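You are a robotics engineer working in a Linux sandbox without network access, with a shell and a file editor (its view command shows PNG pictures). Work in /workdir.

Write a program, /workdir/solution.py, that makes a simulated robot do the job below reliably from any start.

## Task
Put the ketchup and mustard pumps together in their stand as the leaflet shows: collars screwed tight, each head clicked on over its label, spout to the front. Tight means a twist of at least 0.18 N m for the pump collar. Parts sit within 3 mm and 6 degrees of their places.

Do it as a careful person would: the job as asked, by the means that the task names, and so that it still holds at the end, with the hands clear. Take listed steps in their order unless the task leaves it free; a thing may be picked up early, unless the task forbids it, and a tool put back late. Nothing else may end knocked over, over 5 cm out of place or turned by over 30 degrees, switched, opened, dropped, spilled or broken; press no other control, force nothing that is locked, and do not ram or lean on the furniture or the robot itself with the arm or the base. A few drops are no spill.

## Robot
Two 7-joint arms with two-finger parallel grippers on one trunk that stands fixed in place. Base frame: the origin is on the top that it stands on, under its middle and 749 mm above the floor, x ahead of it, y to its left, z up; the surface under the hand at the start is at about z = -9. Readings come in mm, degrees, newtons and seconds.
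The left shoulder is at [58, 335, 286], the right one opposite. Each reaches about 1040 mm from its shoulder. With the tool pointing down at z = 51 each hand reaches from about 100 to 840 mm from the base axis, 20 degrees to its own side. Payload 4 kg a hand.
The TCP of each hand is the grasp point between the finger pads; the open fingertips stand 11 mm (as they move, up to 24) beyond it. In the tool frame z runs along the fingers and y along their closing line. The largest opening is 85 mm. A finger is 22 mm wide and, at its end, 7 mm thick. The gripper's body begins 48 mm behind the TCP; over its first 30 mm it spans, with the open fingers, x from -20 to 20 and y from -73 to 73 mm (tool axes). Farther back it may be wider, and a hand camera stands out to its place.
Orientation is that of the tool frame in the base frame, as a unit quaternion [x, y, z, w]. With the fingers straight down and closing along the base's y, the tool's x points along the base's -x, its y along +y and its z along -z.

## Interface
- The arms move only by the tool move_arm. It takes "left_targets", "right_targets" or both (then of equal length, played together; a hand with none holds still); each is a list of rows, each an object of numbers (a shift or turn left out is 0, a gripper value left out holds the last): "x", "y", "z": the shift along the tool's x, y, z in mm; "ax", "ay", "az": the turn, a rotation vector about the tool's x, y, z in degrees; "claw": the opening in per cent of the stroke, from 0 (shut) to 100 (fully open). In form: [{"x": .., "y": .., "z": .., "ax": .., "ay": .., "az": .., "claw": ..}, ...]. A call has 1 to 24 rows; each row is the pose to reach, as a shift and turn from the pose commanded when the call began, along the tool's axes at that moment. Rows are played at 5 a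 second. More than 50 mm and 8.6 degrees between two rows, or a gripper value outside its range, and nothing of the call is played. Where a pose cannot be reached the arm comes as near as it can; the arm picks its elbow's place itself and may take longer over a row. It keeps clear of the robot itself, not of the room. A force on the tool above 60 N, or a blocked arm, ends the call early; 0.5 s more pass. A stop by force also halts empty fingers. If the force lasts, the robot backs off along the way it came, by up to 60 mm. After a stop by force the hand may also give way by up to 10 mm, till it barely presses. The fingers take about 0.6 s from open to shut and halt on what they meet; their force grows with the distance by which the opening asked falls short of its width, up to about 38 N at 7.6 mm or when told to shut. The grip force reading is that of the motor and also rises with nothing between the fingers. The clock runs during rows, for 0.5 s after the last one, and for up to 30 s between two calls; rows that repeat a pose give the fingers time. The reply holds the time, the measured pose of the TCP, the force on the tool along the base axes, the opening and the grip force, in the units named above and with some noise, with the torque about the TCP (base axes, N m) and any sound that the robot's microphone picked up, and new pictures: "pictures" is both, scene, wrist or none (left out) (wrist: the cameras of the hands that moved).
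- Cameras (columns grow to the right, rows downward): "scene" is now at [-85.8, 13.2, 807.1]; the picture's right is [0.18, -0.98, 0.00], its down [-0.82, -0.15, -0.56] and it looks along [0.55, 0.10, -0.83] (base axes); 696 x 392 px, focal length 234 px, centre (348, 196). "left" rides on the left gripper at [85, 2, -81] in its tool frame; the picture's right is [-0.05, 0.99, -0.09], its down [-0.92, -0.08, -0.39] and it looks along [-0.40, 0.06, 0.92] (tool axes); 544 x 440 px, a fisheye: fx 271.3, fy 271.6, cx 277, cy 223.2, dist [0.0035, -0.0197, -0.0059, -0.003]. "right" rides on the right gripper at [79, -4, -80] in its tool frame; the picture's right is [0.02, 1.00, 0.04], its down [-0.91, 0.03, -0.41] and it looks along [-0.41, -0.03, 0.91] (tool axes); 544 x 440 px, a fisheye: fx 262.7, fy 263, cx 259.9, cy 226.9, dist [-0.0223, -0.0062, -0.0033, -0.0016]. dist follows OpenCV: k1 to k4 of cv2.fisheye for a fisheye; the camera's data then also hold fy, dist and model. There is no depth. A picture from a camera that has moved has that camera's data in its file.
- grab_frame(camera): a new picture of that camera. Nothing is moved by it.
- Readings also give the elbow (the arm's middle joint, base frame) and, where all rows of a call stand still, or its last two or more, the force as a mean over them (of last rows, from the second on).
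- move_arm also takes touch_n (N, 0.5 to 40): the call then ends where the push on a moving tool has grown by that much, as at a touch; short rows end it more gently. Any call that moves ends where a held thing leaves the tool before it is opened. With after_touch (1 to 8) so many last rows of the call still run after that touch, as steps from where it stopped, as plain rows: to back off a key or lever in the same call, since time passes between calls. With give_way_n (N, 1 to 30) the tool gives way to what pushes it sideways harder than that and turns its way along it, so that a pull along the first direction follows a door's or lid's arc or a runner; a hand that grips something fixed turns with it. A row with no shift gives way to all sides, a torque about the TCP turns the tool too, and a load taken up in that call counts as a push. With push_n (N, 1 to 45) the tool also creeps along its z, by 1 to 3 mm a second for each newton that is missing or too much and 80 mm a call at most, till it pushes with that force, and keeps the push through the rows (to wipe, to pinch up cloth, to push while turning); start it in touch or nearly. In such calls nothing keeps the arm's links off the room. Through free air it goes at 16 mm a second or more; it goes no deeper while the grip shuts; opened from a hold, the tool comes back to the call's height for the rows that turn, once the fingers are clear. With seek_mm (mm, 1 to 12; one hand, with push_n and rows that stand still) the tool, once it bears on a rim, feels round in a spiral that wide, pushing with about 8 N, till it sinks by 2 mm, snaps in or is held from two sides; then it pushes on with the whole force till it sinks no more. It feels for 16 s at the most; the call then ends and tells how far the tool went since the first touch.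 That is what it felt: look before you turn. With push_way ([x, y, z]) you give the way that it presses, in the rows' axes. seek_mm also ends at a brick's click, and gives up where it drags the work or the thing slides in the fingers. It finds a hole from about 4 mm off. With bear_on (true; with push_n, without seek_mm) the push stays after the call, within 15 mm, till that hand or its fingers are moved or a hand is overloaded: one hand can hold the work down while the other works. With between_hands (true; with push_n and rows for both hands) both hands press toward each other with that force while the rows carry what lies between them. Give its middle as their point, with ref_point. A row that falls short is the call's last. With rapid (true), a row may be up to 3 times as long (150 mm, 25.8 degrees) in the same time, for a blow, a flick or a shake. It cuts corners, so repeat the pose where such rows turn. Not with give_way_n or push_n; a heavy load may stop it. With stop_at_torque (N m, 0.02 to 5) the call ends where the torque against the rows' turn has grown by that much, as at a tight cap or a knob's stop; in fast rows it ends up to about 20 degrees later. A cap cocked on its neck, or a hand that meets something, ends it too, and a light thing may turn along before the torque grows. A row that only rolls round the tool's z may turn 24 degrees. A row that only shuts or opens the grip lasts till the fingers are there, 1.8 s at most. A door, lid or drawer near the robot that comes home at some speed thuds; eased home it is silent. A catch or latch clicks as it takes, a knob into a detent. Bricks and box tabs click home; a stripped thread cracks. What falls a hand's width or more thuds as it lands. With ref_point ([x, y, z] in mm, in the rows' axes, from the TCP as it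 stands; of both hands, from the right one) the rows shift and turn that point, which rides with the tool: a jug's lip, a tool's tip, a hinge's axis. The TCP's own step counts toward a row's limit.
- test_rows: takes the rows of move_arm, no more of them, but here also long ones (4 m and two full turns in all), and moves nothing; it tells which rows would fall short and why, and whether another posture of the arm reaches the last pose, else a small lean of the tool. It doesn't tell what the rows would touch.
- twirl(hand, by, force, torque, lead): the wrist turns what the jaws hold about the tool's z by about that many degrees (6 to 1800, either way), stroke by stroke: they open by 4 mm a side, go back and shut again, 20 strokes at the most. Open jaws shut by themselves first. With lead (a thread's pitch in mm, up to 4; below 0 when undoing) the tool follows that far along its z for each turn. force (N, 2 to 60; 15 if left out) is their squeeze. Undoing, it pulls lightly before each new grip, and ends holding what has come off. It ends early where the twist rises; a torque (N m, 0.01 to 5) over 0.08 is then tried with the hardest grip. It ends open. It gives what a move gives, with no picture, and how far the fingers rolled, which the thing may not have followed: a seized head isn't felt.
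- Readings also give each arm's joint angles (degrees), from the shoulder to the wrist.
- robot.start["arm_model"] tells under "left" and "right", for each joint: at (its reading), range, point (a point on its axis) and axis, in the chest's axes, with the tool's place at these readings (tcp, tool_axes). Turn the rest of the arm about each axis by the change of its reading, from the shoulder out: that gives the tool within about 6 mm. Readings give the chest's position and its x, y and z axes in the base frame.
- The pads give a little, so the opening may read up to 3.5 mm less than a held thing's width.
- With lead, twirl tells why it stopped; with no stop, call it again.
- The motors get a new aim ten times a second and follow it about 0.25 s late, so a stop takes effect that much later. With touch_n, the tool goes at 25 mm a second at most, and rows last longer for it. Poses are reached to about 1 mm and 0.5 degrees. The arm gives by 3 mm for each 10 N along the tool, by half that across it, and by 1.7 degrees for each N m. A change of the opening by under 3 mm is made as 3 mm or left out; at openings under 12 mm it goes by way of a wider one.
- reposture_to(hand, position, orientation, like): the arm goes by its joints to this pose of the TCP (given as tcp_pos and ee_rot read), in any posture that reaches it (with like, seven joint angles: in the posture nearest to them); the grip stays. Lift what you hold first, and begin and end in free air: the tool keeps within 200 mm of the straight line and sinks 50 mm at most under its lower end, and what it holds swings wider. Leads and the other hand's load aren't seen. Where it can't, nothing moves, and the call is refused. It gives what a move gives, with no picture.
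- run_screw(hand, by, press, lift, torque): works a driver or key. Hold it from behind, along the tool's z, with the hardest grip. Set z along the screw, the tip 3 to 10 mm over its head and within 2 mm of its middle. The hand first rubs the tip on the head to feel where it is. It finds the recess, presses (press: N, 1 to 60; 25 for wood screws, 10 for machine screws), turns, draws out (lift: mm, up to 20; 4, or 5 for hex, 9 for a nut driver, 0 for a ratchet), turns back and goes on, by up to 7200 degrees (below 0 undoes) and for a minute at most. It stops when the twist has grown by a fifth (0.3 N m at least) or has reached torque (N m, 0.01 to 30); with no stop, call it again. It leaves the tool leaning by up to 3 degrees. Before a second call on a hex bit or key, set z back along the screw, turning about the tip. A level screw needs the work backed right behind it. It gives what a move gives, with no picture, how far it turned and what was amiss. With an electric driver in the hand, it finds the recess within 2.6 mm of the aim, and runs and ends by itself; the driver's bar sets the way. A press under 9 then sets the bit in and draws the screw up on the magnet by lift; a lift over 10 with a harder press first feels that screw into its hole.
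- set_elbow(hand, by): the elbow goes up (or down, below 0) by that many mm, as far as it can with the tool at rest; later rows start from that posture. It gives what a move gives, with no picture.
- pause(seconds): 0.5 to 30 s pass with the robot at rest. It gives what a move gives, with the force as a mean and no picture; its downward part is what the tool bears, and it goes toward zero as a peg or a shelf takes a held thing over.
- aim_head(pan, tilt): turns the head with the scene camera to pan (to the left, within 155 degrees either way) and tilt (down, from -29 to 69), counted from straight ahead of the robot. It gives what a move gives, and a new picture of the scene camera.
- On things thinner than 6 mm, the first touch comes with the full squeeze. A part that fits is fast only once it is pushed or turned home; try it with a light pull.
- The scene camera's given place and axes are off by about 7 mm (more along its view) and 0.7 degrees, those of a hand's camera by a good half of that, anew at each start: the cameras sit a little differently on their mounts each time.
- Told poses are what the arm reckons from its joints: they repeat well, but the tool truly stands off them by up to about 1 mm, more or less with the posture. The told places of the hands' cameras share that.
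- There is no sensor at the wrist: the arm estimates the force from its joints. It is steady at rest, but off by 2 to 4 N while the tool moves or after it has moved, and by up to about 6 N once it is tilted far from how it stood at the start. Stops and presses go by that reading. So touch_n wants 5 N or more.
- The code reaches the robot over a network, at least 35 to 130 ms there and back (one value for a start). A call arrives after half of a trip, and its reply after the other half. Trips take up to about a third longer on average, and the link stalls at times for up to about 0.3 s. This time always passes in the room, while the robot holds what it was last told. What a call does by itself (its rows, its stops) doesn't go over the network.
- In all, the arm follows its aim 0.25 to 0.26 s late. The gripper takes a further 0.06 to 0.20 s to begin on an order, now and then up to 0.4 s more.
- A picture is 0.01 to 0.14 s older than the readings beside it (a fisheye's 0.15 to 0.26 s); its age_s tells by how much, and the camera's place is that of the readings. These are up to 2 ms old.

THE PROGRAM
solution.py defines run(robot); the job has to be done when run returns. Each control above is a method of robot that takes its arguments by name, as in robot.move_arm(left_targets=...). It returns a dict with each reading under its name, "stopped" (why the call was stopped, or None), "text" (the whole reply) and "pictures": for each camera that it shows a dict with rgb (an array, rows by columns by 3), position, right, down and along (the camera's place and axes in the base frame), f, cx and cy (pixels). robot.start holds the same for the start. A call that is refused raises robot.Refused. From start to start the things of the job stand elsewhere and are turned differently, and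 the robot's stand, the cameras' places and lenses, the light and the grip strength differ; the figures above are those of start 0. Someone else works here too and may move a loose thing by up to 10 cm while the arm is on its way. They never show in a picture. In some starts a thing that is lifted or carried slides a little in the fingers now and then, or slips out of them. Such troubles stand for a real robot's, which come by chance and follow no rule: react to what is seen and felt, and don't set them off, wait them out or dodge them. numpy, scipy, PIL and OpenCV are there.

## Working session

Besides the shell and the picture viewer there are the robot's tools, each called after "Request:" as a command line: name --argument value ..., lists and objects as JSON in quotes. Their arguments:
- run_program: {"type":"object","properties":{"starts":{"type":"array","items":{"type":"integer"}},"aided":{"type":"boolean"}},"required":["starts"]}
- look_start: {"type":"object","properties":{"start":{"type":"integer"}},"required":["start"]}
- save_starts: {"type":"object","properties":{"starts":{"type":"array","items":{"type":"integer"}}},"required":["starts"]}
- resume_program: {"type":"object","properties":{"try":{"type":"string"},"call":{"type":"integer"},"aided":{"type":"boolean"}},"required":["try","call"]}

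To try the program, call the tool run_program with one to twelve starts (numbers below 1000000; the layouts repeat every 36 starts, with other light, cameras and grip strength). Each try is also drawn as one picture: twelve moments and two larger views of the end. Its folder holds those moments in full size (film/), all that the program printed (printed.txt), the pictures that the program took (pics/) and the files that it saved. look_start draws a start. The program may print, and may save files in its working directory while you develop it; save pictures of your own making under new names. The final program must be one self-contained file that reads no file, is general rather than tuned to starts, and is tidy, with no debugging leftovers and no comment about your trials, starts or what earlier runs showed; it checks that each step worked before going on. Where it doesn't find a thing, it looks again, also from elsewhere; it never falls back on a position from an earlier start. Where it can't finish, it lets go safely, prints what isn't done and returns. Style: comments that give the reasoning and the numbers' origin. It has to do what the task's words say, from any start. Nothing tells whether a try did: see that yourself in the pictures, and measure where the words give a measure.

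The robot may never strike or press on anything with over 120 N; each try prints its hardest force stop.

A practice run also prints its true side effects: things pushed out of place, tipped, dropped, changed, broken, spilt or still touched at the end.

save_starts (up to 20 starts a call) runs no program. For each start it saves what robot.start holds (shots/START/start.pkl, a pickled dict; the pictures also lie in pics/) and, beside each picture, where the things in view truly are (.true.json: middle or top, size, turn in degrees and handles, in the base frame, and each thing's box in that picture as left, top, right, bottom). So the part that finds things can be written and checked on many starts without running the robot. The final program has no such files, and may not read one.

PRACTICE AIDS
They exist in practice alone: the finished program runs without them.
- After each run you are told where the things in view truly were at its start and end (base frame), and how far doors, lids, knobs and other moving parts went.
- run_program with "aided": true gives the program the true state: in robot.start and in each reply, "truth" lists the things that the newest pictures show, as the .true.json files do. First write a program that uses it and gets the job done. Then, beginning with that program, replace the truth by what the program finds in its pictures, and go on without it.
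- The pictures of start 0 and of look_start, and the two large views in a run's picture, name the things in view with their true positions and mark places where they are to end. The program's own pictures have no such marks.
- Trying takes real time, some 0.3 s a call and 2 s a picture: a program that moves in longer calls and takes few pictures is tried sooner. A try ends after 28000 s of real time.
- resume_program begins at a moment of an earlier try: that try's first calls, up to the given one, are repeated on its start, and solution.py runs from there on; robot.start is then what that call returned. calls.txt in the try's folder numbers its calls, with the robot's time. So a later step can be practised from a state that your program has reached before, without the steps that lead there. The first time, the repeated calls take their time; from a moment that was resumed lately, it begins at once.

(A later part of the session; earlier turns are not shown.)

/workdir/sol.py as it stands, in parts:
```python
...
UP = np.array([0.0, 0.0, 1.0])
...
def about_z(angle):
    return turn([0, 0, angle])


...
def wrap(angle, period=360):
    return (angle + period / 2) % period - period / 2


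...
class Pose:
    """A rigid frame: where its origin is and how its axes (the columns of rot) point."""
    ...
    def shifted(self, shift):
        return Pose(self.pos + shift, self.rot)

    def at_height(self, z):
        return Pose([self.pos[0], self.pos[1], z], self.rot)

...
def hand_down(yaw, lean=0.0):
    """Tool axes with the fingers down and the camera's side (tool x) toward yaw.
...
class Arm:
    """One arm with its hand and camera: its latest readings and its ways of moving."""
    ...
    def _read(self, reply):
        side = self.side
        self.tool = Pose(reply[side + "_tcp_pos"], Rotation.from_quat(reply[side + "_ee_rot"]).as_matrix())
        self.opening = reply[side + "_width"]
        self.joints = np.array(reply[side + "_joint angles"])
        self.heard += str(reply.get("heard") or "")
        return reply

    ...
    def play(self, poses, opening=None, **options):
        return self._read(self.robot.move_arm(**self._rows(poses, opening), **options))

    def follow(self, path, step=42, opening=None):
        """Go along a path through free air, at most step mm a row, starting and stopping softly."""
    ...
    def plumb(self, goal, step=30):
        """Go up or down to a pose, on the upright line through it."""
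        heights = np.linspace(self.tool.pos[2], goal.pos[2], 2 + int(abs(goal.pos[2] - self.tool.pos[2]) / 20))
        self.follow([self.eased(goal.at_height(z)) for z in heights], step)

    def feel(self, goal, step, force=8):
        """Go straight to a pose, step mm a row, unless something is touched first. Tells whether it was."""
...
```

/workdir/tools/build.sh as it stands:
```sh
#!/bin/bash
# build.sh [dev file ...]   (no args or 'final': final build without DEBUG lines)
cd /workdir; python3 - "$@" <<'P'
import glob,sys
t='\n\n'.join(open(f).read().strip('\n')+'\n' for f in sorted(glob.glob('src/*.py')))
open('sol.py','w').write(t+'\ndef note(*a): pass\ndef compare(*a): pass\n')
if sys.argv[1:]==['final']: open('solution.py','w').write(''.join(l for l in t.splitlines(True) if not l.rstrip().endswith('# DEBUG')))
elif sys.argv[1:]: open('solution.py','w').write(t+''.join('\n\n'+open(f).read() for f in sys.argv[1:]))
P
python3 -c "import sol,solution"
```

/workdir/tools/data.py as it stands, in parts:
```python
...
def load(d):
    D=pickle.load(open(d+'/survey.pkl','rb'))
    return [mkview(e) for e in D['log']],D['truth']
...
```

Request:
run_program --starts '[0,1,5,7,8,9]' --aided true

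```text
start 0: the program ran to its end; ended at 2009 s after 1300 calls; force stops 0; side effects: none; picture: runs/016_start0/film.png
truly, at the start (base frame, mm): sauce jar middle [663.0, -295.0, 44.0], turned -62.0 degrees; pump lid middle [625.0, -213.0, 8.0], turned 126.0 degrees; pump barrel middle [576.0, -136.0, 51.0], turned 50.0 degrees; pump spring middle [668.0, -69.0, 20.0], turned 55.0 degrees; pump plunger middle [711.0, -176.0, 43.0], turned 6.0 degrees; sauce jar middle [197.0, 253.0, 44.0], turned -59.0 degrees; pump lid middle [254.0, 167.0, 8.0], turned -146.0 degrees; pump barrel middle [352.0, 208.0, 55.0], turned 151.0 degrees; pump spring middle [370.0, 97.0, 20.0], turned -87.0 degrees; pump plunger middle [317.0, 261.0, 43.0], turned 44.0 degrees; pump collar middle [782.0, -188.0, 8.0], turned 124.0 degrees; ketchup pump head middle [782.0, -240.0, 13.0], turned 118.0 degrees; pump collar middle [349.0, 294.0, 8.0], turned -40.0 degrees; mustard pump head middle [302.0, 331.0, 13.0], turned 124.0 degrees; sauce pump leaflet middle [435.0, -430.0, 123.0], turned 116.0 degrees; mustard pump tray middle [284.0, 239.0, 5.0], turned 124.0 degrees
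truly, at the end (base frame, mm): sauce jar middle [453.0, 12.0, 47.0], turned -47.0 degrees; pump lid middle [521.0, -59.0, 102.0], turned 133.0 degrees; pump plunger middle [522.0, -59.0, 119.0], turned 20.0 degrees; sauce jar middle [521.0, -60.0, 47.0], turned -47.0 degrees; pump lid middle [454.0, 12.0, 102.0], turned 134.0 degrees; pump plunger middle [454.0, 12.0, 119.0], turned 28.0 degrees; pump collar middle [454.0, 12.0, 117.0], turned 6.0 degrees; ketchup pump head middle [549.0, -33.0, 177.0], turned 133.0 degrees; pump collar middle [521.0, -59.0, 117.0], turned 82.0 degrees; mustard pump head middle [482.0, 38.0, 177.0], turned 133.0 degrees; sauce pump leaflet middle [435.0, -430.0, 123.0], turned 116.0 degrees
Setback: the right arm did not get through: it fell short.
Setback: the right arm did not get through: it fell short.
Setback: no ketchup head or mustard head is in sight and in reach.
Setback: no ketchup head or mustard head is in sight and in reach.
Setback: no ketchup head or mustard head is in sight and in reach.
Setback: no ketchup head or mustard head is in sight and in reach.
Setback: no ketchup head or mustard head is in sight and in reach.
Setback: no ketchup head or mustard head is in sight and in reach.
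Not done: building in the mustard pump's head; building in the ketchup pump's head.

start 1: the program ran to its end; ended at 1999 s after 1299 calls; force stops 0; side effects: none; picture: runs/016_start1/film.png
truly, at the start (base frame, mm): sauce jar middle [733.0, -331.0, 50.0], turned 132.0 degrees; pump lid middle [650.0, -268.0, 14.0], turned 122.0 degrees; pump barrel middle [680.0, -12.0, 57.0], turned -133.0 degrees; pump spring middle [656.0, -53.0, 27.0], turned 55.0 degrees; pump plunger middle [739.0, -209.0, 49.0], turned 75.0 degrees; sauce jar middle [215.0, 214.0, 50.0], turned -38.0 degrees; pump lid middle [303.0, 144.0, 14.0], turned -32.0 degrees; pump barrel middle [464.0, 171.0, 57.0], turned 101.0 degrees; pump spring middle [380.0, 105.0, 27.0], turned 44.0 degrees; pump plunger middle [297.0, 255.0, 49.0], turned -20.0 degrees; pump collar middle [757.0, -154.0, 14.0], turned 111.0 degrees; ketchup pump head middle [811.0, -223.0, 19.0], turned 148.0 degrees; pump collar middle [377.0, 280.0, 14.0], turned -11.0 degrees; mustard pump head middle [287.0, 322.0, 19.0], turned 139.0 degrees; sauce pump stand middle [457.0, -41.0, 27.0], turned 134.0 degrees; sauce pump leaflet middle [461.0, -387.0, 120.0], turned 122.0 degrees
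truly, at the end (base frame, mm): sauce jar middle [493.0, -76.0, 53.0], turned 134.0 degrees; pump lid middle [493.0, -77.0, 109.0], turned 135.0 degrees; pump plunger middle [493.0, -76.0, 126.0], turned 91.0 degrees; sauce jar middle [423.0, -5.0, 53.0], turned -46.0 degrees; pump lid middle [423.0, -4.0, 109.0], turned -46.0 degrees; pump plunger middle [424.0, -4.0, 126.0], turned -37.0 degrees; pump collar middle [493.0, -77.0, 125.0], turned 171.0 degrees; ketchup pump head middle [521.0, -50.0, 179.0], turned 134.0 degrees; pump collar middle [423.0, -4.0, 125.0], turned -102.0 degrees; mustard pump head middle [451.0, 23.0, 178.0], turned 134.0 degrees; sauce pump leaflet middle [461.0, -387.0, 120.0], turned 122.0 degrees
Setback: the right arm did not get through: it fell short.
Setback: no ketchup head is in sight and in reach.
Setback: no ketchup head is in sight and in reach.
Setback: no ketchup head is in sight and in reach.
Setback: no ketchup head is in sight and in reach.
Setback: no ketchup head is in sight and in reach.
Setback: no ketchup head is in sight and in reach.
Setback: no ketchup head is in sight and in reach.
Not done: building in the ketchup pump's head.

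start 5: the program ran to its end; ended at 947 s after 641 calls; force stops 0; side effects: none; picture: runs/016_start5/film.png
truly, at the start (base frame, mm): sauce jar middle [682.0, -306.0, 50.0], turned 118.0 degrees; pump lid middle [593.0, -238.0, 13.0], turned -52.0 degrees; pump barrel middle [482.0, -236.0, 57.0], turned 37.0 degrees; pump spring middle [314.0, 172.0, 30.0], turned -64.0 degrees; pump plunger middle [692.0, -225.0, 49.0], turned -96.0 degrees; sauce jar middle [204.0, 138.0, 50.0], turned -24.0 degrees; pump lid middle [275.0, 69.0, 13.0], turned -46.0 degrees; pump barrel middle [179.0, 314.0, 57.0], turned -152.0 degrees; pump spring middle [75.0, 145.0, 26.0], turned 18.0 degrees; pump plunger middle [785.0, -187.0, 49.0], turned 92.0 degrees; pump collar middle [751.0, -158.0, 13.0], turned 112.0 degrees; ketchup pump head middle [849.0, -280.0, 10.0], turned -4.0 degrees; pump collar middle [363.0, 194.0, 13.0], turned -61.0 degrees; mustard pump head middle [289.0, 240.0, 18.0], turned 132.0 degrees; sauce pump stand middle [416.0, -77.0, 26.0], turned 139.0 degrees; sauce pump leaflet middle [380.0, -459.0, 125.0], turned 150.0 degrees
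truly, at the end (base frame, mm): sauce jar middle [454.0, -110.0, 53.0], turned 139.0 degrees; pump lid middle [453.0, -110.0, 109.0], turned -41.0 degrees; pump plunger middle [380.0, -43.0, 126.0], turned -71.0 degrees; sauce jar middle [379.0, -44.0, 53.0], turned -40.0 degrees; pump lid middle [379.0, -44.0, 109.0], turned -40.0 degrees; pump plunger middle [453.0, -110.0, 126.0], turned 114.0 degrees; pump collar middle [453.0, -110.0, 124.0], turned -120.0 degrees; ketchup pump head middle [478.0, -82.0, 181.0], turned 139.0 degrees; pump collar middle [379.0, -44.0, 124.0], turned 33.0 degrees; mustard pump head middle [405.0, -14.0, 178.0], turned 139.0 degrees; sauce pump leaflet middle [380.0, -459.0, 125.0], turned 150.0 degrees
Both pumps are put together.

start 7: the program ran to its end; ended at 2218 s after 1532 calls; force stops 0; side effects: none; picture: runs/016_start7/film.png
truly, at the start (base frame, mm): sauce jar middle [650.0, -267.0, 44.0], turned -54.0 degrees; pump lid middle [605.0, -199.0, 10.0], turned -42.0 degrees; pump barrel middle [656.0, -124.0, 54.0], turned -24.0 degrees; pump spring middle [697.0, -192.0, 26.0], turned 91.0 degrees; pump plunger middle [670.0, -87.0, 43.0], turned 28.0 degrees; sauce jar middle [197.0, 148.0, 44.0], turned -46.0 degrees; pump lid middle [363.0, 54.0, 6.0], turned -38.0 degrees; pump barrel middle [242.0, 56.0, 54.0], turned 17.0 degrees; pump spring middle [213.0, 324.0, 22.0], turned -35.0 degrees; pump plunger middle [313.0, 186.0, 43.0], turned -78.0 degrees; pump collar middle [749.0, -134.0, 10.0], turned -109.0 degrees; ketchup pump head middle [841.0, -281.0, 7.0], turned -9.0 degrees; pump collar middle [306.0, 235.0, 10.0], turned -22.0 degrees; mustard pump head middle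 [263.0, 254.0, 15.0], turned 136.0 degrees; sauce pump stand middle [444.0, -65.0, 22.0], turned 139.0 degrees; mustard pump tray middle [265.0, 166.0, 7.0], turned 136.0 degrees
truly, at the end (base frame, mm): sauce jar middle [409.0, -34.0, 47.0], turned -42.0 degrees; pump lid middle [479.0, -95.0, 99.0], turned -40.0 degrees; pump plunger middle [479.0, -95.0, 115.0], turned 52.0 degrees; sauce jar middle [479.0, -95.0, 47.0], turned -40.0 degrees; pump lid middle [409.0, -34.0, 99.0], turned -41.0 degrees; pump plunger middle [409.0, -34.0, 115.0], turned -88.0 degrees; pump collar middle [409.0, -34.0, 114.0], turned -85.0 degrees; ketchup pump head middle [502.0, -66.0, 163.0], turned 141.0 degrees; pump collar middle [479.0, -95.0, 113.0], turned -98.0 degrees; mustard pump head middle [433.0, -7.0, 165.0], turned 139.0 degrees; sauce pump leaflet middle [430.0, -484.0, 118.0], turned 130.0 degrees
Setback: the right arm did not get through: it fell short.
Setback: the right arm did not get through: it fell short.
Setback: no mustard head is in sight and in reach.
Setback: no mustard head is in sight and in reach.
Setback: no mustard head is in sight and in reach.
Setback: no mustard head is in sight and in reach.
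Setback: no mustard head is in sight and in reach.
Setback: no mustard head is in sight and in reach.
Setback: no mustard head is in sight and in reach.
Setback: no mustard head is in sight and in reach.
Not done: building in the mustard pump's head.

start 8: the program ran to its end; ended at 1939 s after 1305 calls; force stops 0; side effects: none; picture: runs/016_start8/film.png
truly, at the start (base frame, mm): sauce jar middle [712.0, -311.0, 45.0], turned 134.0 degrees; pump lid middle [632.0, -94.0, 6.0], turned 133.0 degrees; pump barrel middle [610.0, -229.0, 55.0], turned -141.0 degrees; pump spring middle [328.0, 198.0, 26.0], turned 175.0 degrees; pump plunger middle [764.0, -217.0, 44.0], turned 155.0 degrees; sauce jar middle [146.0, 258.0, 41.0], turned -61.0 degrees; pump lid middle [278.0, 107.0, 10.0], turned -109.0 degrees; pump barrel middle [305.0, 336.0, 51.0], turned -133.0 degrees; pump spring middle [380.0, 335.0, 22.0], turned -9.0 degrees; pump plunger middle [707.0, -239.0, 44.0], turned 153.0 degrees; pump collar middle [782.0, -170.0, 9.0], turned 95.0 degrees; ketchup pump head middle [824.0, -252.0, 14.0], turned 129.0 degrees; pump collar middle [371.0, 229.0, 9.0], turned 44.0 degrees; mustard pump head middle [306.0, 264.0, 14.0], turned 130.0 degrees; sauce pump leaflet middle [423.0, -477.0, 123.0], turned 130.0 degrees; sauce pump stand middle [460.0, -43.0, 22.0], turned 133.0 degrees
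truly, at the end (base frame, mm): sauce jar middle [493.0, -78.0, 47.0], turned 132.0 degrees; pump lid middle [494.0, -78.0, 101.0], turned 132.0 degrees; pump plunger middle [495.0, -77.0, 117.0], turned 168.0 degrees; sauce jar middle [429.0, -8.0, 47.0], turned -47.0 degrees; pump lid middle [429.0, -8.0, 101.0], turned -47.0 degrees; pump plunger middle [430.0, -7.0, 117.0], turned -165.0 degrees; pump collar middle [494.0, -78.0, 116.0], turned -116.0 degrees; ketchup pump head middle [521.0, -53.0, 170.0], turned 133.0 degrees; pump collar middle [429.0, -8.0, 116.0], turned 78.0 degrees; mustard pump head middle [457.0, 17.0, 172.0], turned 133.0 degrees; sauce pump leaflet middle [423.0, -477.0, 123.0], turned 130.0 degrees
Setback: the right arm did not get through: it fell short.
Setback: the right arm did not get through: it fell short.
Setback: no mustard head or ketchup head is in sight and in reach.
Setback: no mustard head or ketchup head is in sight and in reach.
Setback: no mustard head or ketchup head is in sight and in reach.
Setback: no mustard head or ketchup head is in sight and in reach.
Setback: no mustard head or ketchup head is in sight and in reach.
Setback: no mustard head or ketchup head is in sight and in reach.
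Not done: building in the mustard pump's head; building in the ketchup pump's head.

start 9: the program ran to its end; ended at 1499 s after 1035 calls; force stops 0; side effects: none; picture: runs/016_start9/film.png
truly, at the start (base frame, mm): sauce jar middle [481.0, -181.0, 44.0], turned -103.0 degrees; pump lid middle [480.0, -75.0, 9.0], turned 54.0 degrees; pump barrel middle [652.0, 38.0, 50.0], turned -43.0 degrees; pump spring middle [588.0, -92.0, 25.0], turned 42.0 degrees; pump plunger middle [560.0, -149.0, 43.0], turned -178.0 degrees; sauce jar middle [464.0, 502.0, 44.0], turned 90.0 degrees; pump lid middle [481.0, 405.0, 9.0], turned -92.0 degrees; pump barrel middle [528.0, 592.0, 50.0], turned 167.0 degrees; pump spring middle [569.0, 441.0, 25.0], turned 83.0 degrees; pump plunger middle [593.0, 413.0, 43.0], turned -108.0 degrees; pump collar middle [614.0, -154.0, 9.0], turned 179.0 degrees; ketchup pump head middle [555.0, -244.0, 9.0], turned -31.0 degrees; pump collar middle [628.0, 453.0, 9.0], turned -23.0 degrees; mustard pump head middle [594.0, 505.0, 14.0], turned 91.0 degrees; sauce pump leaflet middle [177.0, -40.0, 124.0], turned 94.0 degrees; sauce pump stand middle [494.0, 176.0, 21.0], turned 90.0 degrees
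truly, at the end (base frame, mm): sauce jar middle [494.0, 130.0, 47.0], turned -90.0 degrees; pump lid middle [493.0, 223.0, 99.0], turned 90.0 degrees; pump plunger middle [496.0, 130.0, 115.0], turned -154.0 degrees; sauce jar middle [493.0, 223.0, 47.0], turned 90.0 degrees; pump lid middle [495.0, 130.0, 99.0], turned -90.0 degrees; pump collar middle [495.0, 130.0, 114.0], turned 52.0 degrees; ketchup pump head middle [532.0, 130.0, 166.0], turned 90.0 degrees; pump collar middle [493.0, 223.0, 114.0], turned 121.0 degrees; mustard pump head middle [652.0, 17.0, 6.0], turned 60.0 degrees; mustard pump tray middle [531.0, 440.0, 7.0], turned 91.0 degrees
Setback: the stand is not where it should be.
Setback: the stand is not where it should be.
Setback: the stand is not where it should be.
Setback: the stand is not where it should be.
Setback: the stand is not where it should be.
Setback: the stand is not where it should be.
Setback: the stand is not where it should be.
Setback: the stand is not where it should be.
Not done: building in the mustard pump's head.
```

```bash
cd /workdir && for s in 0 5 8; do grep -h -B2 -A9 "set in.*head" runs/016_start$s/log.txt | grep -v "x[0-9]" | cut -c1-250 | head -24; echo; done
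```

```text
583 867.6 r move 13 {'touch_n': 8} [453.0, 10.9, 196.7] w 35.2 F [0.7, 0.3, -0.1] {'stopped': 'row 6 (right hand): F changed by as much as was asked; the commanded p', 'stopped in row 6 (right hand)': 'F changed by as much as was asked; the commanded
584 869.4 r move 12 {'touch_n': 8} [452.9, 10.3, 195.8] w 35.2 F [-0.1, -0.1, 0.5] {'stopped': 'row 5 (right hand): F changed by as much as was asked; the commanded p', 'stopped in row 5 (right hand)': 'F changed by as much as was asked; the commande
    set in mustard head (0, 0) short 12.1 let_go 0.0 True
585 871.6 r move 8 {'push_n': 20} [454.1, 11.8, 194.4] w 35.2 F [-3.3, -2.5, 20.0] 
586 873.8 r move 8 {'push_n': 28} [454.1, 12.4, 193.6] w 35.2 F [-4.5, -3.5, 28.0] 
587 876.1 r move 2  [453.8, 12.2, 194.1] w 49.6 F [0.4, 0.2, -1.7] 
589 877.6 r move 4  [453.2, 10.6, 225.4] w 49.6 F [1.0, 0.6, -0.7] 
    SETBACK the right arm did not get through: it fell short
591 879.3 r move 5  [452.2, 10.7, 315.0] w 49.6 F [0.1, -0.8, -1.3] 
593 881.2 r move 6  [421.7, -114.0, 315.5] w 85.2 F [0.2, 0.3, -1.1] 
594 882.0 r move 1 {'pictures': 'wrist'} [421.8, -114.2, 314.5] w 85.2 F [0.5, -0.9, -0.9] 
596 883.9 r move 6  [325.3, -3.7, 314.7] w 85.2 F [0.3, 0.0, 1.8] 
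--
711 1053.0 r move 13 {'touch_n': 8} [518.0, -60.9, 197.5] w 35.2 F [0.5, -0.2, 0.7] {'stopped': 'row 8 (right hand): F changed by as much as was asked; the commanded p', 'stopped in row 8 (right hand)': 'F changed by as much as was asked; the command
712 1054.7 r move 11 {'touch_n': 8} [518.1, -61.1, 197.5] w 35.2 F [-0.6, -0.4, 0.3] {'stopped': 'row 5 (right hand): F changed by as much as was asked; the commanded p', 'stopped in row 5 (right hand)': 'F changed by as much as was asked; the comman
    set in ketchup head (0, 0) short 10.6 let_go 0.0 True
713 1056.9 r move 8 {'push_n': 20} [519.4, -61.1, 196.5] w 35.2 F [-3.2, -2.3, 19.6] 
714 1059.1 r move 8 {'push_n': 28} [519.9, -60.9, 195.1] w 35.2 F [-6.2, -3.6, 27.8] 
715 1061.2 r move 2  [519.1, -61.3, 195.6] w 48.8 F [-0.8, 0.1, -0.7] 
717 1062.7 r move 4  [518.7, -61.0, 226.0] w 48.8 F [0.5, 1.1, -1.2] 
    SETBACK the right arm did not get through: it fell short
719 1064.6 r move 5  [518.4, -61.3, 315.5] w 48.8 F [1.0, 0.5, -1.0] 
721 1066.5 r move 6  [464.2, -178.1, 314.4] w 84.8 F [1.1, 0.3, -1.1] 
722 1067.3 r move 1 {'pictures': 'wrist'} [464.5, -177.7, 314.5] w 84.8 F [1.3, 0.4, -1.4] 

590 878.3 r move 13 {'touch_n': 8} [378.0, -44.9, 203.0] w 35.5 F [-0.2, 0.1, -0.2] {'stopped': 'row 6 (right hand): F changed by as much as was asked; the commanded p', 'stopped in row 6 (right hand)': 'F changed by as much as was asked; the command
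591 879.8 r move 11 {'touch_n': 8} [377.8, -45.4, 203.0] w 35.5 F [-0.6, -0.8, 0.0] {'stopped': 'row 5 (right hand): F changed by as much as was asked; the commanded p', 'stopped in row 5 (right hand)': 'F changed by as much as was asked; the command
    set in mustard head (0, 0) short 10.7 let_go 0.0 True
592 882.0 r move 8 {'push_n': 20} [379.4, -43.8, 201.4] w 35.5 F [-3.3, -2.8, 19.5] 
593 884.1 r move 8 {'push_n': 28} [379.1, -43.8, 197.0] w 35.5 F [-3.4, -2.6, 27.8] {'heard': 'snap'}
594 886.4 r move 2  [379.0, -43.9, 197.4] w 49.9 F [0.2, -0.2, 0.1] 
596 887.7 r move 4  [378.2, -44.8, 233.1] w 49.9 F [-0.6, -1.8, -1.8] 
597 888.5 r move 1 {'pictures': 'wrist'} [378.3, -44.6, 232.5] w 49.9 F [-0.6, -1.8, -1.8] 
599 890.1 r move 5  [379.8, -44.0, 307.7] w 49.9 F [-2.2, -2.4, -0.5] 
600 890.8 r move 1 {'pictures': 'wrist'} [379.8, -44.2, 307.0] w 49.9 F [-2.2, -2.4, -0.5] 
    SEATED mustard head [0.7 2.2 4.4] angle 5.7
--
627 926.6 r move 12 {'touch_n': 8} [450.9, -119.7, 203.0] w 35.5 F [-3.2, -1.4, -0.9] {'stopped': 'row 6 (right hand): F changed by as much as was asked; the commanded p', 'stopped in row 6 (right hand)': 'F changed by as much as was asked; the comma
628 928.1 r move 11 {'touch_n': 8} [450.7, -119.4, 202.9] w 35.5 F [-4.1, -1.2, -0.7] {'stopped': 'row 5 (right hand): F changed by as much as was asked; the commanded p', 'stopped in row 5 (right hand)': 'F changed by as much as was asked; the comma
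    set in ketchup head (0, 0) short 10.1 let_go 0.0 True
629 930.2 r move 8 {'push_n': 20} [451.6, -119.5, 198.0] w 35.5 F [-3.9, -1.1, 20.4] {'heard': 'snap'}
630 932.3 r move 2  [451.2, -119.7, 198.3] w 49.9 F [-3.2, -1.1, -0.8] 
632 933.7 r move 4  [450.6, -119.9, 240.0] w 49.9 F [-2.5, 0.1, -0.5] 
633 934.4 r move 1 {'pictures': 'wrist'} [450.6, -119.8, 239.6] w 49.9 F [-2.5, 0.1, -0.6] 
635 936.0 r move 5  [451.1, -119.9, 309.0] w 49.9 F [-3.5, 0.1, -3.5] 
636 936.8 r move 1 {'pictures': 'wrist'} [451.2, -119.8, 308.6] w 49.9 F [-3.4, 0.1, -3.5] 
    SEATED ketchup head [ 0.8 -1. 8.6] angle 16.8
638 938.4 r move 4  [451.1, -120.5, 365.2] w 49.9 F [-4.2, -1.0, -2.0] 

588 852.6 r move 12 {'touch_n': 8} [428.1, -8.6, 191.6] w 33.9 F [-1.2, 1.7, 0.1] {'stopped': 'row 6 (right hand): F changed by as much as was asked; the commanded p', 'stopped in row 6 (right hand)': 'F changed by as much as was asked; the commanded
589 854.2 r move 11 {'touch_n': 8} [427.9, -8.7, 191.6] w 33.9 F [-1.0, 1.7, 0.4] {'stopped': 'row 5 (right hand): F changed by as much as was asked; the commanded p', 'stopped in row 5 (right hand)': 'F changed by as much as was asked; the commanded
    set in mustard head (0, 0) short 11.0 let_go 0.0 True
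590 856.3 r move 8 {'push_n': 20} [428.9, -8.5, 190.2] w 33.9 F [-4.8, -1.5, 20.2] 
591 858.4 r move 8 {'push_n': 28} [429.1, -7.8, 189.1] w 33.9 F [-5.1, -2.9, 26.9] 
592 860.7 r move 2  [428.7, -8.0, 189.6] w 48.3 F [-2.5, 1.4, -0.8] 
594 862.1 r move 4  [428.0, -9.1, 223.1] w 48.3 F [-3.4, 0.7, -0.2] 
    SETBACK the right arm did not get through: it fell short
596 863.6 r move 5  [427.7, -8.9, 314.7] w 48.3 F [-2.1, 3.5, -1.7] 
598 865.4 r move 6  [395.7, -133.3, 315.6] w 85.1 F [-2.4, 1.7, -1.7] 
599 866.1 r move 1 {'pictures': 'wrist'} [395.9, -132.8, 315.4] w 85.1 F [-2.3, 1.7, -1.7] 
601 867.9 r move 6  [301.1, -25.7, 315.2] w 85.1 F [-0.7, 0.1, -2.3] 
--
716 1026.1 r move 12 {'touch_n': 8} [489.3, -82.1, 194.1] w 33.9 F [-2.4, 1.1, -1.5] {'stopped': 'row 6 (right hand): F changed by as much as was asked; the commanded p', 'stopped in row 6 (right hand)': 'F changed by as much as was asked; the comman
717 1027.7 r move 11 {'touch_n': 8} [489.4, -81.5, 194.1] w 33.9 F [-2.4, 1.3, -1.7] {'stopped': 'row 6 (right hand): F changed by as much as was asked; the commanded p', 'stopped in row 6 (right hand)': 'F changed by as much as was asked; the comman
    set in ketchup head (0, 0) short 10.6 let_go 0.0 True
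718 1029.9 r move 8 {'push_n': 20} [490.6, -81.3, 192.4] w 33.9 F [-5.3, -1.4, 19.0] 
719 1032.0 r move 8 {'push_n': 28} [491.2, -80.9, 187.9] w 33.9 F [-7.1, -1.9, 28.4] {'heard': 'snap'}
720 1034.2 r move 2  [490.8, -81.5, 188.2] w 47.7 F [-1.2, 1.6, -2.5] 
722 1035.6 r move 4  [489.1, -80.9, 218.5] w 47.7 F [-1.4, 0.6, -0.4] 
    SETBACK the right arm did not get through: it fell short
724 1037.2 r move 5  [489.8, -81.0, 315.2] w 47.7 F [-2.4, 1.7, -1.0] 
726 1039.0 r move 6  [433.1, -196.9, 315.1] w 85.1 F [-2.2, 1.5, -0.1] 
727 1039.8 r move 1 {'pictures': 'wrist'} [433.4, -196.7, 315.1] w 85.1 F [-2.1, 1.4, -0.5] 
```

```bash
cd /workdir && cat > tools/end.py <<'E'
import sys,glob,pickle,numpy as np
for d in sorted(sum([glob.glob(f'/workdir/runs/{a}*') for a in sys.argv[1:]],[])):
    S=pickle.load(open(d+'/log.pkl','rb')); last={}; fl=None
    for n,name,k,r in S['calls']:
        for t in r.get('truth') or []:
            if 'centre' in t and ('head' in t['name'] or 'stand' in t['name']): last[t['name']]=t
    if not last: continue
    st=last['sauce pump stand']; sc=st['size'][0]/196; fl=st['centre'][2]-st['size'][2]/2
    print(d[-11:],'sc %.3f'%sc,*[f"{n[:4]} z/sc {(t['centre'][2]-fl)/sc:.1f} tilt {t['tilt']} dyaw {(t['yaw']-st['yaw']+180)%360-180:.0f} |" for n,t in last.items() if 'head' in n])
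E
python3 tools/end.py 016; python3 - <<'E'
import pickle
S=pickle.load(open('/workdir/runs/016_start5/log.pkl','rb'))
for n,name,k,r in S['calls']:
    if n in (593,594): print(n,r['text'][:900],'\n')
    if n>=575 and r.get('truth'): print(n,[(t['name'][:4],t['centre'],t['yaw'],t['tilt']) for t in r['truth'] if 'head' in t['name'] and 'centre' in t])
E
grep -n "head" runs/016_start5/log.txt | grep -v credible | cut -c1-170 | head -60
```

```text
/016_start0 sc 1.005 ketc z/sc 185.6 tilt 3 dyaw 0 | must z/sc 185.6 tilt 2 dyaw 0 |
/016_start1 sc 1.015 ketc z/sc 179.3 tilt 0 dyaw 0 | must z/sc 178.3 tilt 1 dyaw 0 |
/016_start5 sc 1.015 ketc z/sc 182.2 tilt 3 dyaw 0 | must z/sc 179.3 tilt 1 dyaw 0 |
/016_start7 sc 0.949 ketc z/sc 178.1 tilt 1 dyaw 2 | must z/sc 180.2 tilt 0 dyaw 0 |
/016_start8 sc 0.969 ketc z/sc 182.1 tilt 3 dyaw 0 | must z/sc 184.1 tilt 2 dyaw 0 |
/016_start9 sc 0.954 ketc z/sc 181.3 tilt 2 dyaw 0 | must z/sc 13.6 tilt 1 dyaw -30 |
575 [('ketc', [849.0, -280.0, 10.0], -4.0, 1), ('must', [289.0, 240.0, 18.0], 131.0, 4)]
576 [('ketc', [849.0, -280.0, 10.0], -4.0, 1), ('must', [290.0, 240.0, 18.0], 131.0, 4)]
578 [('ketc', [849.0, -280.0, 10.0], -4.0, 1), ('must', [290.0, 240.0, 50.0], 131.0, 4)]
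580 [('ketc', [849.0, -280.0, 10.0], -4.0, 1), ('must', [290.0, 240.0, 245.0], 131.0, 4)]
582 [('ketc', [849.0, -280.0, 10.0], -4.0, 1), ('must', [404.0, -15.0, 247.0], 138.0, 1)]
583 [('ketc', [849.0, -280.0, 10.0], -4.0, 1), ('must', [404.0, -15.0, 247.0], 138.0, 1)]
585 [('ketc', [849.0, -280.0, 10.0], -4.0, 1), ('must', [404.0, -16.0, 200.0], 139.0, 1)]
586 [('ketc', [849.0, -280.0, 10.0], -4.0, 1), ('must', [405.0, -16.0, 200.0], 139.0, 1)]
588 [('ketc', [849.0, -280.0, 10.0], -4.0, 1), ('must', [404.0, -16.0, 193.0], 139.0, 1)]
589 [('ketc', [849.0, -280.0, 10.0], -4.0, 1), ('must', [405.0, -15.0, 186.0], 139.0, 1)]
590 [('ketc', [849.0, -280.0, 10.0], -4.0, 1), ('must', [404.0, -16.0, 183.0], 139.0, 1)]
591 [('ketc', [849.0, -280.0, 10.0], -4.0, 1), ('must', [404.0, -16.0, 183.0], 139.0, 0)]
592 [('ketc', [849.0, -280.0, 10.0], -4.0, 1), ('must', [405.0, -14.0, 182.0], 139.0, 0)]
593 t: 884.1
left_tcp_pos: [375.6, 616.7, 330.5]
left_ee_rot: [0.935, 0.355, -0.001, 0.001]
left_ft_force: [0.8, -0.7, -1.2]
left_mean force: [0.86, -0.53, -1.13]
left_ft_torque: [0.17, 0.19, -0.08]
left_width: 55.2
left_grasp_force: 0.0
left_joint angles: [-30.6, 16.1, 16.3, 83.5, -4.6, 81.1, 5.4]
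left_elbow: [159.0, 394.9, 690.1]
right_tcp_pos: [379.1, -43.8, 197.0]
right_ee_rot: [0.909, 0.416, 0.005, -0.001]
right_ft_force: [-3.4, -2.6, 27.8]
right_mean force: [-3.63, -2.67, 25.15]
right_ft_torque: [0.06, 0.0, 0.19]
right_width: 35.5
right_grasp_force: 48.9
right_joint angles: [46.1, 22.3, 6.0, 100.2, -2.7, 57.1, 10.1]
right_elbow: [175.1, -218.0, 674.9]
right joints allow a turn about the tool's z of: [250.0, -230.0]
chest position: [0.0, 0.2, 285.8]
chest axes: [[1.0, 0.0, 0.0004], [0.0, 1.0, 0.0], [-0.0004, 0.0, 1.0]]
head pan, tilt: [4.1, 58.9]
heard: snap 

593 [('ketc', [849.0, -280.0, 10.0], -4.0, 1), ('must', [405.0, -14.0, 178.0], 139.0, 1)]
594 t: 886.4
left_tcp_pos: [375.7, 616.7, 330.3]
left_ee_rot: [0.935, 0.355, -0.001, 0.001]
left_ft_force: [0.8, -0.5, -1.0]
left_mean force: [0.87, -0.52, -1.12]
left_ft_torque: [0.14, 0.19, -0.09]
left_width: 55.2
left_grasp_force: 0.0
left_joint angles: [-30.6, 16.1, 16.3, 83.5, -4.6, 81.1, 5.4]
left_elbow: [159.0, 394.9, 690.1]
right_tcp_pos: [379.0, -43.9, 197.4]
right_ee_rot: [0.909, 0.416, 0.005, -0.001]
right_ft_force: [0.2, -0.2, 0.1]
right_mean force: [0.21, -0.2, 0.26]
right_ft_torque: [0.04, -0.02, 0.14]
right_width: 49.9
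right_grasp_force: 0.1
right_joint angles: [46.0, 22.2, 5.9, 100.2, -2.6, 57.2, 10.0]
right_elbow: [175.1, -218.9, 675.2]
right joints allow a turn about the tool's z of: [250.0, -230.0]
chest position: [0.1, 0.2, 285.8]
chest axes: [[1.0, 0.0, 0.0], [0.0, 1.0, 0.0], [0.0, 0.0, 1.0]]
head pan, tilt: [4.1, 58.9] 

594 [('ketc', [849.0, -280.0, 10.0], -4.0, 1), ('must', [405.0, -14.0, 178.0], 139.0, 1)]
596 [('ketc', [849.0, -280.0, 10.0], -4.0, 1), ('must', [405.0, -14.0, 178.0], 139.0, 1)]
597 [('ketc', [849.0, -280.0, 10.0], -4.0, 1), ('must', [405.0, -14.0, 178.0], 139.0, 1)]
599 [('ketc', [849.0, -280.0, 10.0], -4.0, 1), ('must', [405.0, -14.0, 178.0], 139.0, 1)]
600 [('ketc', [849.0, -280.0, 10.0], -4.0, 1), ('must', [405.0, -14.0, 178.0], 139.0, 1)]
602 [('ketc', [849.0, -280.0, 10.0], -4.0, 1), ('must', [405.0, -14.0, 178.0], 139.0, 1)]
604 [('ketc', [849.0, -280.0, 10.0], -4.0, 1), ('must', [405.0, -14.0, 178.0], 139.0, 1)]
605 [('ketc', [849.0, -280.0, 10.0], -4.0, 1), ('must', [405.0, -14.0, 178.0], 139.0, 1)]
607 [('ketc', [849.0, -280.0, 10.0], -4.0, 1), ('must', [405.0, -14.0, 178.0], 139.0, 1)]
608 [('ketc', [849.0, -280.0, 10.0], -4.0, 1), ('must', [405.0, -14.0, 178.0], 139.0, 1)]
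610 [('ketc', [849.0, -280.0, 10.0], -4.0, 1), ('must', [405.0, -14.0, 178.0], 139.0, 1)]
611 [('ketc', [849.0, -280.0, 10.0], -4.0, 1), ('must', [405.0, -14.0, 178.0], 139.0, 1)]
612 [('ketc', [848.0, -280.0, 11.0], -4.0, 0), ('must', [405.0, -14.0, 178.0], 139.0, 1)]
614 [('ketc', [849.0, -280.0, 43.0], -4.0, 0), ('must', [405.0, -14.0, 178.0], 139.0, 1)]
616 [('ketc', [851.0, -279.0, 247.0], -4.0, 6), ('must', [405.0, -14.0, 178.0], 139.0, 1)]
618 [('ketc', [478.0, -81.0, 251.0], 139.0, 3), ('must', [405.0, -14.0, 178.0], 139.0, 1)]
619 [('ketc', [478.0, -81.0, 251.0], 139.0, 3), ('must', [405.0, -14.0, 178.0], 139.0, 1)]
621 [('ketc', [477.0, -80.0, 203.0], 139.0, 3), ('must', [405.0, -14.0, 178.0], 139.0, 1)]
622 [('ketc', [477.0, -81.0, 203.0], 139.0, 3), ('must', [405.0, -14.0, 178.0], 139.0, 1)]
624 [('ketc', [477.0, -81.0, 195.0], 139.0, 3), ('must', [405.0, -14.0, 178.0], 139.0, 1)]
625 [('ketc', [477.0, -80.0, 188.0], 140.0, 3), ('must', [405.0, -14.0, 178.0], 139.0, 1)]
626 [('ketc', [476.0, -81.0, 188.0], 140.0, 3), ('must', [405.0, -14.0, 178.0], 139.0, 1)]
627 [('ketc', [477.0, -81.0, 185.0], 139.0, 3), ('must', [405.0, -14.0, 178.0], 139.0, 1)]
628 [('ketc', [476.0, -81.0, 185.0], 139.0, 3), ('must', [405.0, -14.0, 178.0], 139.0, 1)]
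629 [('ketc', [477.0, -81.0, 181.0], 139.0, 3), ('must', [405.0, -14.0, 178.0], 139.0, 1)]
630 [('ketc', [478.0, -82.0, 181.0], 139.0, 3), ('must', [405.0, -14.0, 178.0], 139.0, 1)]
632 [('ketc', [478.0, -82.0, 181.0], 139.0, 3), ('must', [405.0, -14.0, 178.0], 139.0, 1)]
633 [('ketc', [478.0, -82.0, 181.0], 139.0, 3), ('must', [405.0, -14.0, 178.0], 139.0, 1)]
635 [('ketc', [478.0, -82.0, 181.0], 139.0, 3), ('must', [405.0, -14.0, 178.0], 139.0, 1)]
636 [('ketc', [478.0, -82.0, 181.0], 139.0, 3), ('must', [405.0, -14.0, 178.0], 139.0, 1)]
638 [('ketc', [478.0, -82.0, 181.0], 139.0, 3), ('must', [405.0, -14.0, 178.0], 139.0, 1)]
639 [('ketc', [478.0, -82.0, 181.0], 139.0, 3), ('must', [405.0, -14.0, 178.0], 139.0, 1)]
641 [('ketc', [478.0, -82.0, 181.0], 139.0, 3), ('must', [405.0, -14.0, 178.0], 139.0, 1)]
73:    PLAN jar right mustard head cost 0.1 lean 0/0 width 58 open 72
110:    PLAN jar right ketchup head cost 0.3 lean 0/0 width 58 open 72
147:    PLAN lid right ketchup head cost 0.1 lean 0/0 width 36 open 50
186:    PLAN lid left mustard head cost 0.1 lean 0/0 width 36 open 50
227:    PLAN barrel left mustard head cost 3.1 lean 24/24 width 33 open 47
266:    PLAN barrel right ketchup head cost 0.0 lean 0/0 width 33 open 47
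307:    PLAN spring left ketchup head cost 0.1 lean 0/0 width 18 open 32
345:    PLAN spring left mustard head cost 3.1 lean 24/24 width 18 open 32
381:    PLAN plunger right mustard head cost 0.1 lean 0/0 width 12 open 26
423:    PLAN plunger right ketchup head cost 1.1 lean 8/8 width 12 open 26
463:    PLAN collar right ketchup head cost 0.6 lean 0/0 width 45 open 59
518:    PLAN collar left mustard head cost 0.3 lean 0/0 width 45 open 59
574:    PLAN mustard head right mustard head cost 0.5 lean 4/0 width 35 open 49
581:    mustard head x1 1.16 moved [-0.5 -0.8 0. ] err [-0.6 -0.5 0.7] yaw 0.6 tilt 3.7/4
582:    mustard head x1 1.16 moved [-0. -0. 0.] err [-0.6 -0.5 0.8] yaw 0.6 tilt 3.6/4
585:    mustard head x1 1.00 moved [ 0.2 0.4 -0. ] err [-0.3 -0.3 0.7] yaw 0.3 tilt 3.7/4
586:    mustard head x1 1.08 moved [-0.1 -0.2 -0.2] err [-0.5 -0.4 0.6] yaw 0.4 tilt 3.5/4
594:    mustard head held 0.77/0.78 foot moved [-0.6 0.7 0.4] err [-0.7 -1.3 -0.1] yaw 0.5 tilt 0.1/1
600:    mustard head held 0.76/0.77 foot moved [-0.2 0.7 0.4] err [-1.2 -1.2 -0.2] yaw -0.1 tilt 0.1/1
608:    set in mustard head (0, 0) short 10.7 let_go 0.0 True
616:    mustard head x1 0.92 moved [0.5 2. 4.4] err [-1.1 -1.1 -0. ] yaw 0.0 tilt 1.0/1
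617:    SEATED mustard head [0.7 2.2 4.4] angle 5.7
618:    PLAN ketchup head right ketchup head cost 8.9 lean 39/40 width 35 open 49
622:    ketchup head x1 1.04 moved [-0.3 0.4 0. ] err [-0.8 0.9 -0.4] yaw -0.0 tilt 2.1/1
623:    ketchup head x1 1.04 moved [-0. 0. -0.1] err [-0.8 0.9 -0.5] yaw -0.0 tilt 2.2/1
626:    ketchup head x1 0.93 moved [-0. 0. 0.] err [-1. 1. -1.1] yaw -0.3 tilt 3.0/1
627:    ketchup head x1 0.99 moved [ 0. 0.1 -0.5] err [-1. 1.1 -1.8] yaw -0.2 tilt 3.3/1
635:    ketchup head held 1.04/1.14 foot moved [-0.6 0.4 -0.4] err [ 0.2 -0.9 -2.6] yaw 0.3 tilt 0.4/3
641:    ketchup head held 1.03/1.15 foot moved [ 0. 0.3 -0.4] err [-0.4 -0.5 -2.2] yaw 0.2 tilt 0.2/3
650:    set in ketchup head (0, 0) short 10.1 let_go 0.0 True
657:    ketchup head x1 1.16 moved [ 0.8 -0.9 8.6] err [-0.9 -0.6 0.4] yaw 0.3 tilt 0.2/3
658:    SEATED ketchup head [ 0.8 -1. 8.6] angle 16.8
```

```bash
cd /workdir && ls runs/007_start13 runs/008_start13 | head -30; tail -c 2500 runs/008_start13/printed.txt; python3 - <<'E'
import json,glob
f=sorted(glob.glob('/workdir/shots/13/pics/*.true.json'))[0]
D=json.load(open(f)); print(str(D)[:900])
E
```

```text
runs/007_start13:
calls.txt
film
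film.png
pics
printed.txt
solution.py

runs/008_start13:
calls.txt
film
film.png
pics
printed.txt
solution.py
7.0, 77.0, 120.0], [20.0, 20.0, 96.0], -131.0, 1, [72.0, 168.0]]
   TRUE ['mustard pump head', [535.0, 77.0, 174.0], [35.0, 109.0, 27.0], 90.0, 4, [157.0, 191.0]]
10 l t 269.7 p [497.3  76.8 196.2] err [ 1.  -0.6 -2.5] a [181.03   0.45  -0.69] w 35.2 43.2 F [-2.  -1.8  8.7] T [ 0.44 -0.2   0.09] q [ 29.  32.  -0.  85.  -0.  63. -31.] {'left_mean force': [-2.06, -2.0, 7.87], 'right_mean force': [-0.45, -1.36, -0.8]}
   TRUE ['pump plunger', [497.0, 77.0, 120.0], [20.0, 20.0, 96.0], -131.0, 2, [71.0, 168.0]]
   TRUE ['mustard pump head', [536.0, 76.0, 169.0], [35.0, 109.0, 27.0], 90.0, 3, [152.0, 186.0]]
20 l t 271.8 p [497.7  76.5 191.4] err [ 0.4 -0.3 -4.8] a [181.04   0.68  -0.69] w 35.2 43.2 F [-4.6  0.6 19.9] T [ 0.24 -0.37  0.18] q [ 30.  32.  -0.  85.  -0.  62. -31.] {'left_mean force': [-4.2, 0.18, 17.19], 'right_mean force': [-0.48, -1.34, -0.8], 'heard': 'snap'}
   TRUE ['pump plunger', [497.0, 76.0, 119.0], [20.0, 20.0, 96.0], -131.0, 2, [71.0, 168.0]]
   TRUE ['mustard pump head', [537.0, 76.0, 169.0], [35.0, 109.0, 27.0], 90.0, 3, [152.0, 186.0]]
30 l t 274.0 p [499.   76.1 191.1] err [ 1.3 -0.4 -0.3] a [181.04   0.91  -0.7 ] w 35.2 43.5 F [-7.5  1.8 29.9] T [ 0.35 -0.4   0.16] q [ 30.  32.  -0.  85.   0.  62. -31.] {'left_mean force': [-7.33, 1.57, 28.59], 'right_mean force': [-0.45, -1.36, -0.77]}
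   TRUE ['pump plunger', [498.0, 76.0, 119.0], [20.0, 20.0, 96.0], -132.0, 2, [71.0, 168.0]]
   TRUE ['mustard pump head', [537.0, 76.0, 169.0], [35.0, 109.0, 27.0], 90.0, 3, [152.0, 186.0]]
40 l t 276.1 p [500.   76.2 184.7] err [ 1.   0.1 -6.4] a [181.04   1.25  -0.93] w 35.2 42.8 F [-6.3  0.3 35.3] T [ 0.54 -0.36  0.2 ] q [ 30.  32.  -0.  86.   0.  60. -31.] {'left_mean force': [-6.93, 0.95, 35.56], 'right_mean force': [-0.45, -1.38, -0.81]}
 l t 278.9 p [499.8  76.3 185.2] err [-0.2  0.1  0.5] a [181.04   1.37  -0.81] w 51.2 0.0 F [-0.8  0.   0.4] T [-0.03 -0.05  0.06] q [ 30.  32.  -0.  86.   0.  60. -31.] {'left_mean force': [-0.9, 0.08, 0.52], 'right_mean force': [-0.52, -1.41, -1.02]}
   TRUE ['pump lid', [497.0, 76.0, 103.0], [59.0, 119.0, 25.0], -89.0, 0, [91.0, 116.0]]
   TRUE ['pump plunger', [498.0, 76.0, 120.0], [20.0, 20.0, 96.0], -132.0, 2, [72.0, 168.0]]
   TRUE ['pump collar', [497.0, 76.0, 118.0], [45.0, 45.0, 25.0], 37.0, 0, [106.0, 131.0]]
   TRUE ['mustard pump head', [537.0, 76.0, 170.0], [35.0, 109.0, 27.0], 90.0, 3, [154.0, 186.0]]
   TRUE ['sauce pump stand', [497.0, 28.0, 22.0], [196.0, 143.0, 59.0], 91.0, 0, [-7.0, 51.0]]
{'time_s': 0.0, 'things': [{'name': 'sauce jar', 'centre': [477.0, -300.0, 45.0], 'size': [57.0, 117.0, 98.0], 'yaw': 93.0, 'tilt': 0, 'foot_top_z': [-3.0, 94.0], 'box': [5, 187, 61, 265]}, {'name': 'pump lid', 'centre': [486.0, -199.0, 9.0], 'size': [59.0, 119.0, 25.0], 'yaw': 80.0, 'tilt': 0, 'foot_top_z': [-3.0, 22.0], 'box': [54, 185, 87, 241]}, {'name': 'pump barrel', 'centre': [502.0, -406.0, 52.0], 'size': [33.0, 33.0, 119.0], 'yaw': -178.0, 'tilt': 0, 'foot_top_z': [-7.0, 112.0], 'box': [-4, 232, 18, 261]}, {'name': 'pump spring', 'centre': [525.0, -103.0, 22.0], 'size': [18.0, 18.0, 59.0], 'yaw': 56.0, 'tilt': 0, 'foot_top_z':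 [-7.0, 51.0], 'box': [95, 225, 110, 244]}, {'name': 'pump plunger', 'centre': [587.0, -268.0, 45.0], 'size': [20.0, 20.0, 96.0], 'yaw': 99.0, 'tilt': 0, 'foot_top_z': [-3.0, 92.0], 'box': [45, 251, 73, 284]}, {'name': 'sauce jar', 'centre': [487.0, 365.0, 
```

```bash
cd /workdir && python3 - <<'E'
import pickle
for s,ns in ((0,(583,585,586,587,591,712,714,719)),(8,(589,591,596,717,719,724))):
  S=pickle.load(open(f'/workdir/runs/016_start{s}/log.pkl','rb'))
  for n,name,k,r in S['calls']:
    if n in ns: print(s,n,r['right_tcp_pos'],r['right_grasp_force'],[(t['name'][:8],t['centre'],t['yaw'],t['tilt'],t['foot_top_z']) for t in r['truth'] if ('head' in t['name'] or 'plun' in t['name']) and 'centre' in t and abs(t['centre'][0]-r['right_tcp_pos'][0]-15)<25 and t['centre'][2]>100])
E
cat > dev/exp1.py <<'E'
def note(*a): pass
def compare(*a): pass
def run(robot):
    arm=Arm.__new__(Arm); import pickle
    arm.robot,arm.side,arm.sign,arm.heard=robot,'right',-1,''
    arm.shoulder=np.array([58,-335,286.]); arm.upper,arm.fore,arm.hand=421,314.4,309.5; arm._read(robot.start)
    r=arm.play([arm.tool],pictures='wrist')
    def show(lbl,r):
        print(lbl,r['right_tcp_pos'],r['right_ft_force'],r.get('heard'),r['stopped'] and 'stop',[(t['centre'],t['tilt'],t['foot_top_z']) for t in r['truth'] if ('head' in t['name'] or 'plun' in t['name']) and 'centre' in t and abs(t['centre'][0]-arm.tool.pos[0]-15)<25 and t['centre'][2]>100])
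    show('begin',r)
    h=[t for t in r['truth'] if 'head' in t['name'] and abs(t['centre'][0]-arm.tool.pos[0]-15)<25 and t['centre'][2]>100][0]
    R=about_z(h['yaw']-90); top=np.array(h['centre'])-R@[37.8,0,-14]
    yaw=min((h['yaw']-90,h['yaw']+90),key=lambda y:abs(wrap(y-arm.tool.yaw)))
    tool=Pose(top+24*UP,hand_down(yaw))
    arm.follow([tool.at_height(arm.tool.pos[2])],opening=12)
    arm.plumb(tool.shifted(15*UP)); arm.feel(tool.shifted(-8*UP),1.5)
    show('touch',arm.play([arm.tool]))
    for f in (15,22,28,34,40,45):
        show(f,arm.play([arm.tool]*6,push_n=f))
    show('still',arm.play([arm.tool]))
    for k in range(4): show('up3',arm.play([arm.tool.shifted(3*UP)]))
    show('up40',arm.play([arm.tool.shifted(40*UP)]))
    show('up40',arm.play([arm.tool.shifted(40*UP)]))
E
tools/build.sh dev/exp1.py
```

```text
0 583 [453.0, 10.9, 196.7] 37.8 [('pump plu', [453.0, 11.0, 120.0], 28.0, 1, [72.0, 168.0]), ('mustard ', [481.0, 37.0, 179.0], 133.0, 2, [163.0, 195.0])]
0 585 [454.1, 11.8, 194.4] 37.7 [('pump plu', [454.0, 12.0, 118.0], 28.0, 2, [70.0, 167.0]), ('mustard ', [482.0, 38.0, 177.0], 133.0, 3, [161.0, 193.0])]
0 586 [454.1, 12.4, 193.6] 37.9 [('pump plu', [454.0, 12.0, 118.0], 28.0, 2, [70.0, 167.0]), ('mustard ', [482.0, 38.0, 176.0], 133.0, 3, [160.0, 193.0])]
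0 587 [453.8, 12.2, 194.1] 0.1 [('pump plu', [454.0, 12.0, 119.0], 28.0, 2, [70.0, 167.0]), ('mustard ', [481.0, 38.0, 177.0], 133.0, 3, [161.0, 193.0])]
0 591 [452.2, 10.7, 315.0] 0.1 [('pump plu', [454.0, 12.0, 119.0], 28.0, 2, [70.0, 167.0]), ('mustard ', [481.0, 38.0, 177.0], 133.0, 3, [161.0, 193.0])]
0 712 [518.1, -61.1, 197.5] 37.9 [('pump plu', [521.0, -59.0, 119.0], 20.0, 0, [71.0, 167.0]), ('ketchup ', [547.0, -34.0, 178.0], 134.0, 2, [162.0, 194.0])]
0 714 [519.9, -60.9, 195.1] 37.5 [('pump plu', [522.0, -59.0, 118.0], 20.0, 1, [70.0, 167.0]), ('ketchup ', [549.0, -33.0, 176.0], 133.0, 3, [159.0, 193.0])]
0 719 [518.4, -61.3, 315.5] 0.1 [('pump plu', [522.0, -59.0, 119.0], 20.0, 0, [71.0, 167.0]), ('ketchup ', [549.0, -33.0, 177.0], 133.0, 3, [160.0, 193.0])]
8 589 [427.9, -8.7, 191.6] 43.1 [('pump plu', [430.0, -7.0, 117.0], -164.0, 0, [70.0, 164.0]), ('mustard ', [455.0, 17.0, 175.0], 133.0, 2, [159.0, 190.0])]
8 591 [429.1, -7.8, 189.1] 42.5 [('pump plu', [430.0, -7.0, 116.0], -165.0, 1, [70.0, 163.0]), ('mustard ', [457.0, 18.0, 172.0], 133.0, 2, [157.0, 188.0])]
8 596 [427.7, -8.9, 314.7] 0.2 [('pump plu', [430.0, -7.0, 117.0], -165.0, 1, [70.0, 164.0]), ('mustard ', [456.0, 17.0, 173.0], 133.0, 2, [157.0, 188.0])]
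8 717 [489.4, -81.5, 194.1] 42.7 [('pump plu', [494.0, -77.0, 117.0], 168.0, 1, [70.0, 164.0]), ('ketchup ', [520.0, -53.0, 175.0], 133.0, 3, [159.0, 191.0])]
8 719 [491.2, -80.9, 187.9] 43.1 [('pump plu', [495.0, -77.0, 116.0], 168.0, 2, [69.0, 163.0]), ('ketchup ', [522.0, -52.0, 169.0], 133.0, 3, [153.0, 185.0])]
8 724 [489.8, -81.0, 315.2] 0.1 [('pump plu', [495.0, -77.0, 117.0], 168.0, 1, [70.0, 164.0]), ('ketchup ', [521.0, -53.0, 170.0], 133.0, 3, [154.0, 186.0])]
```

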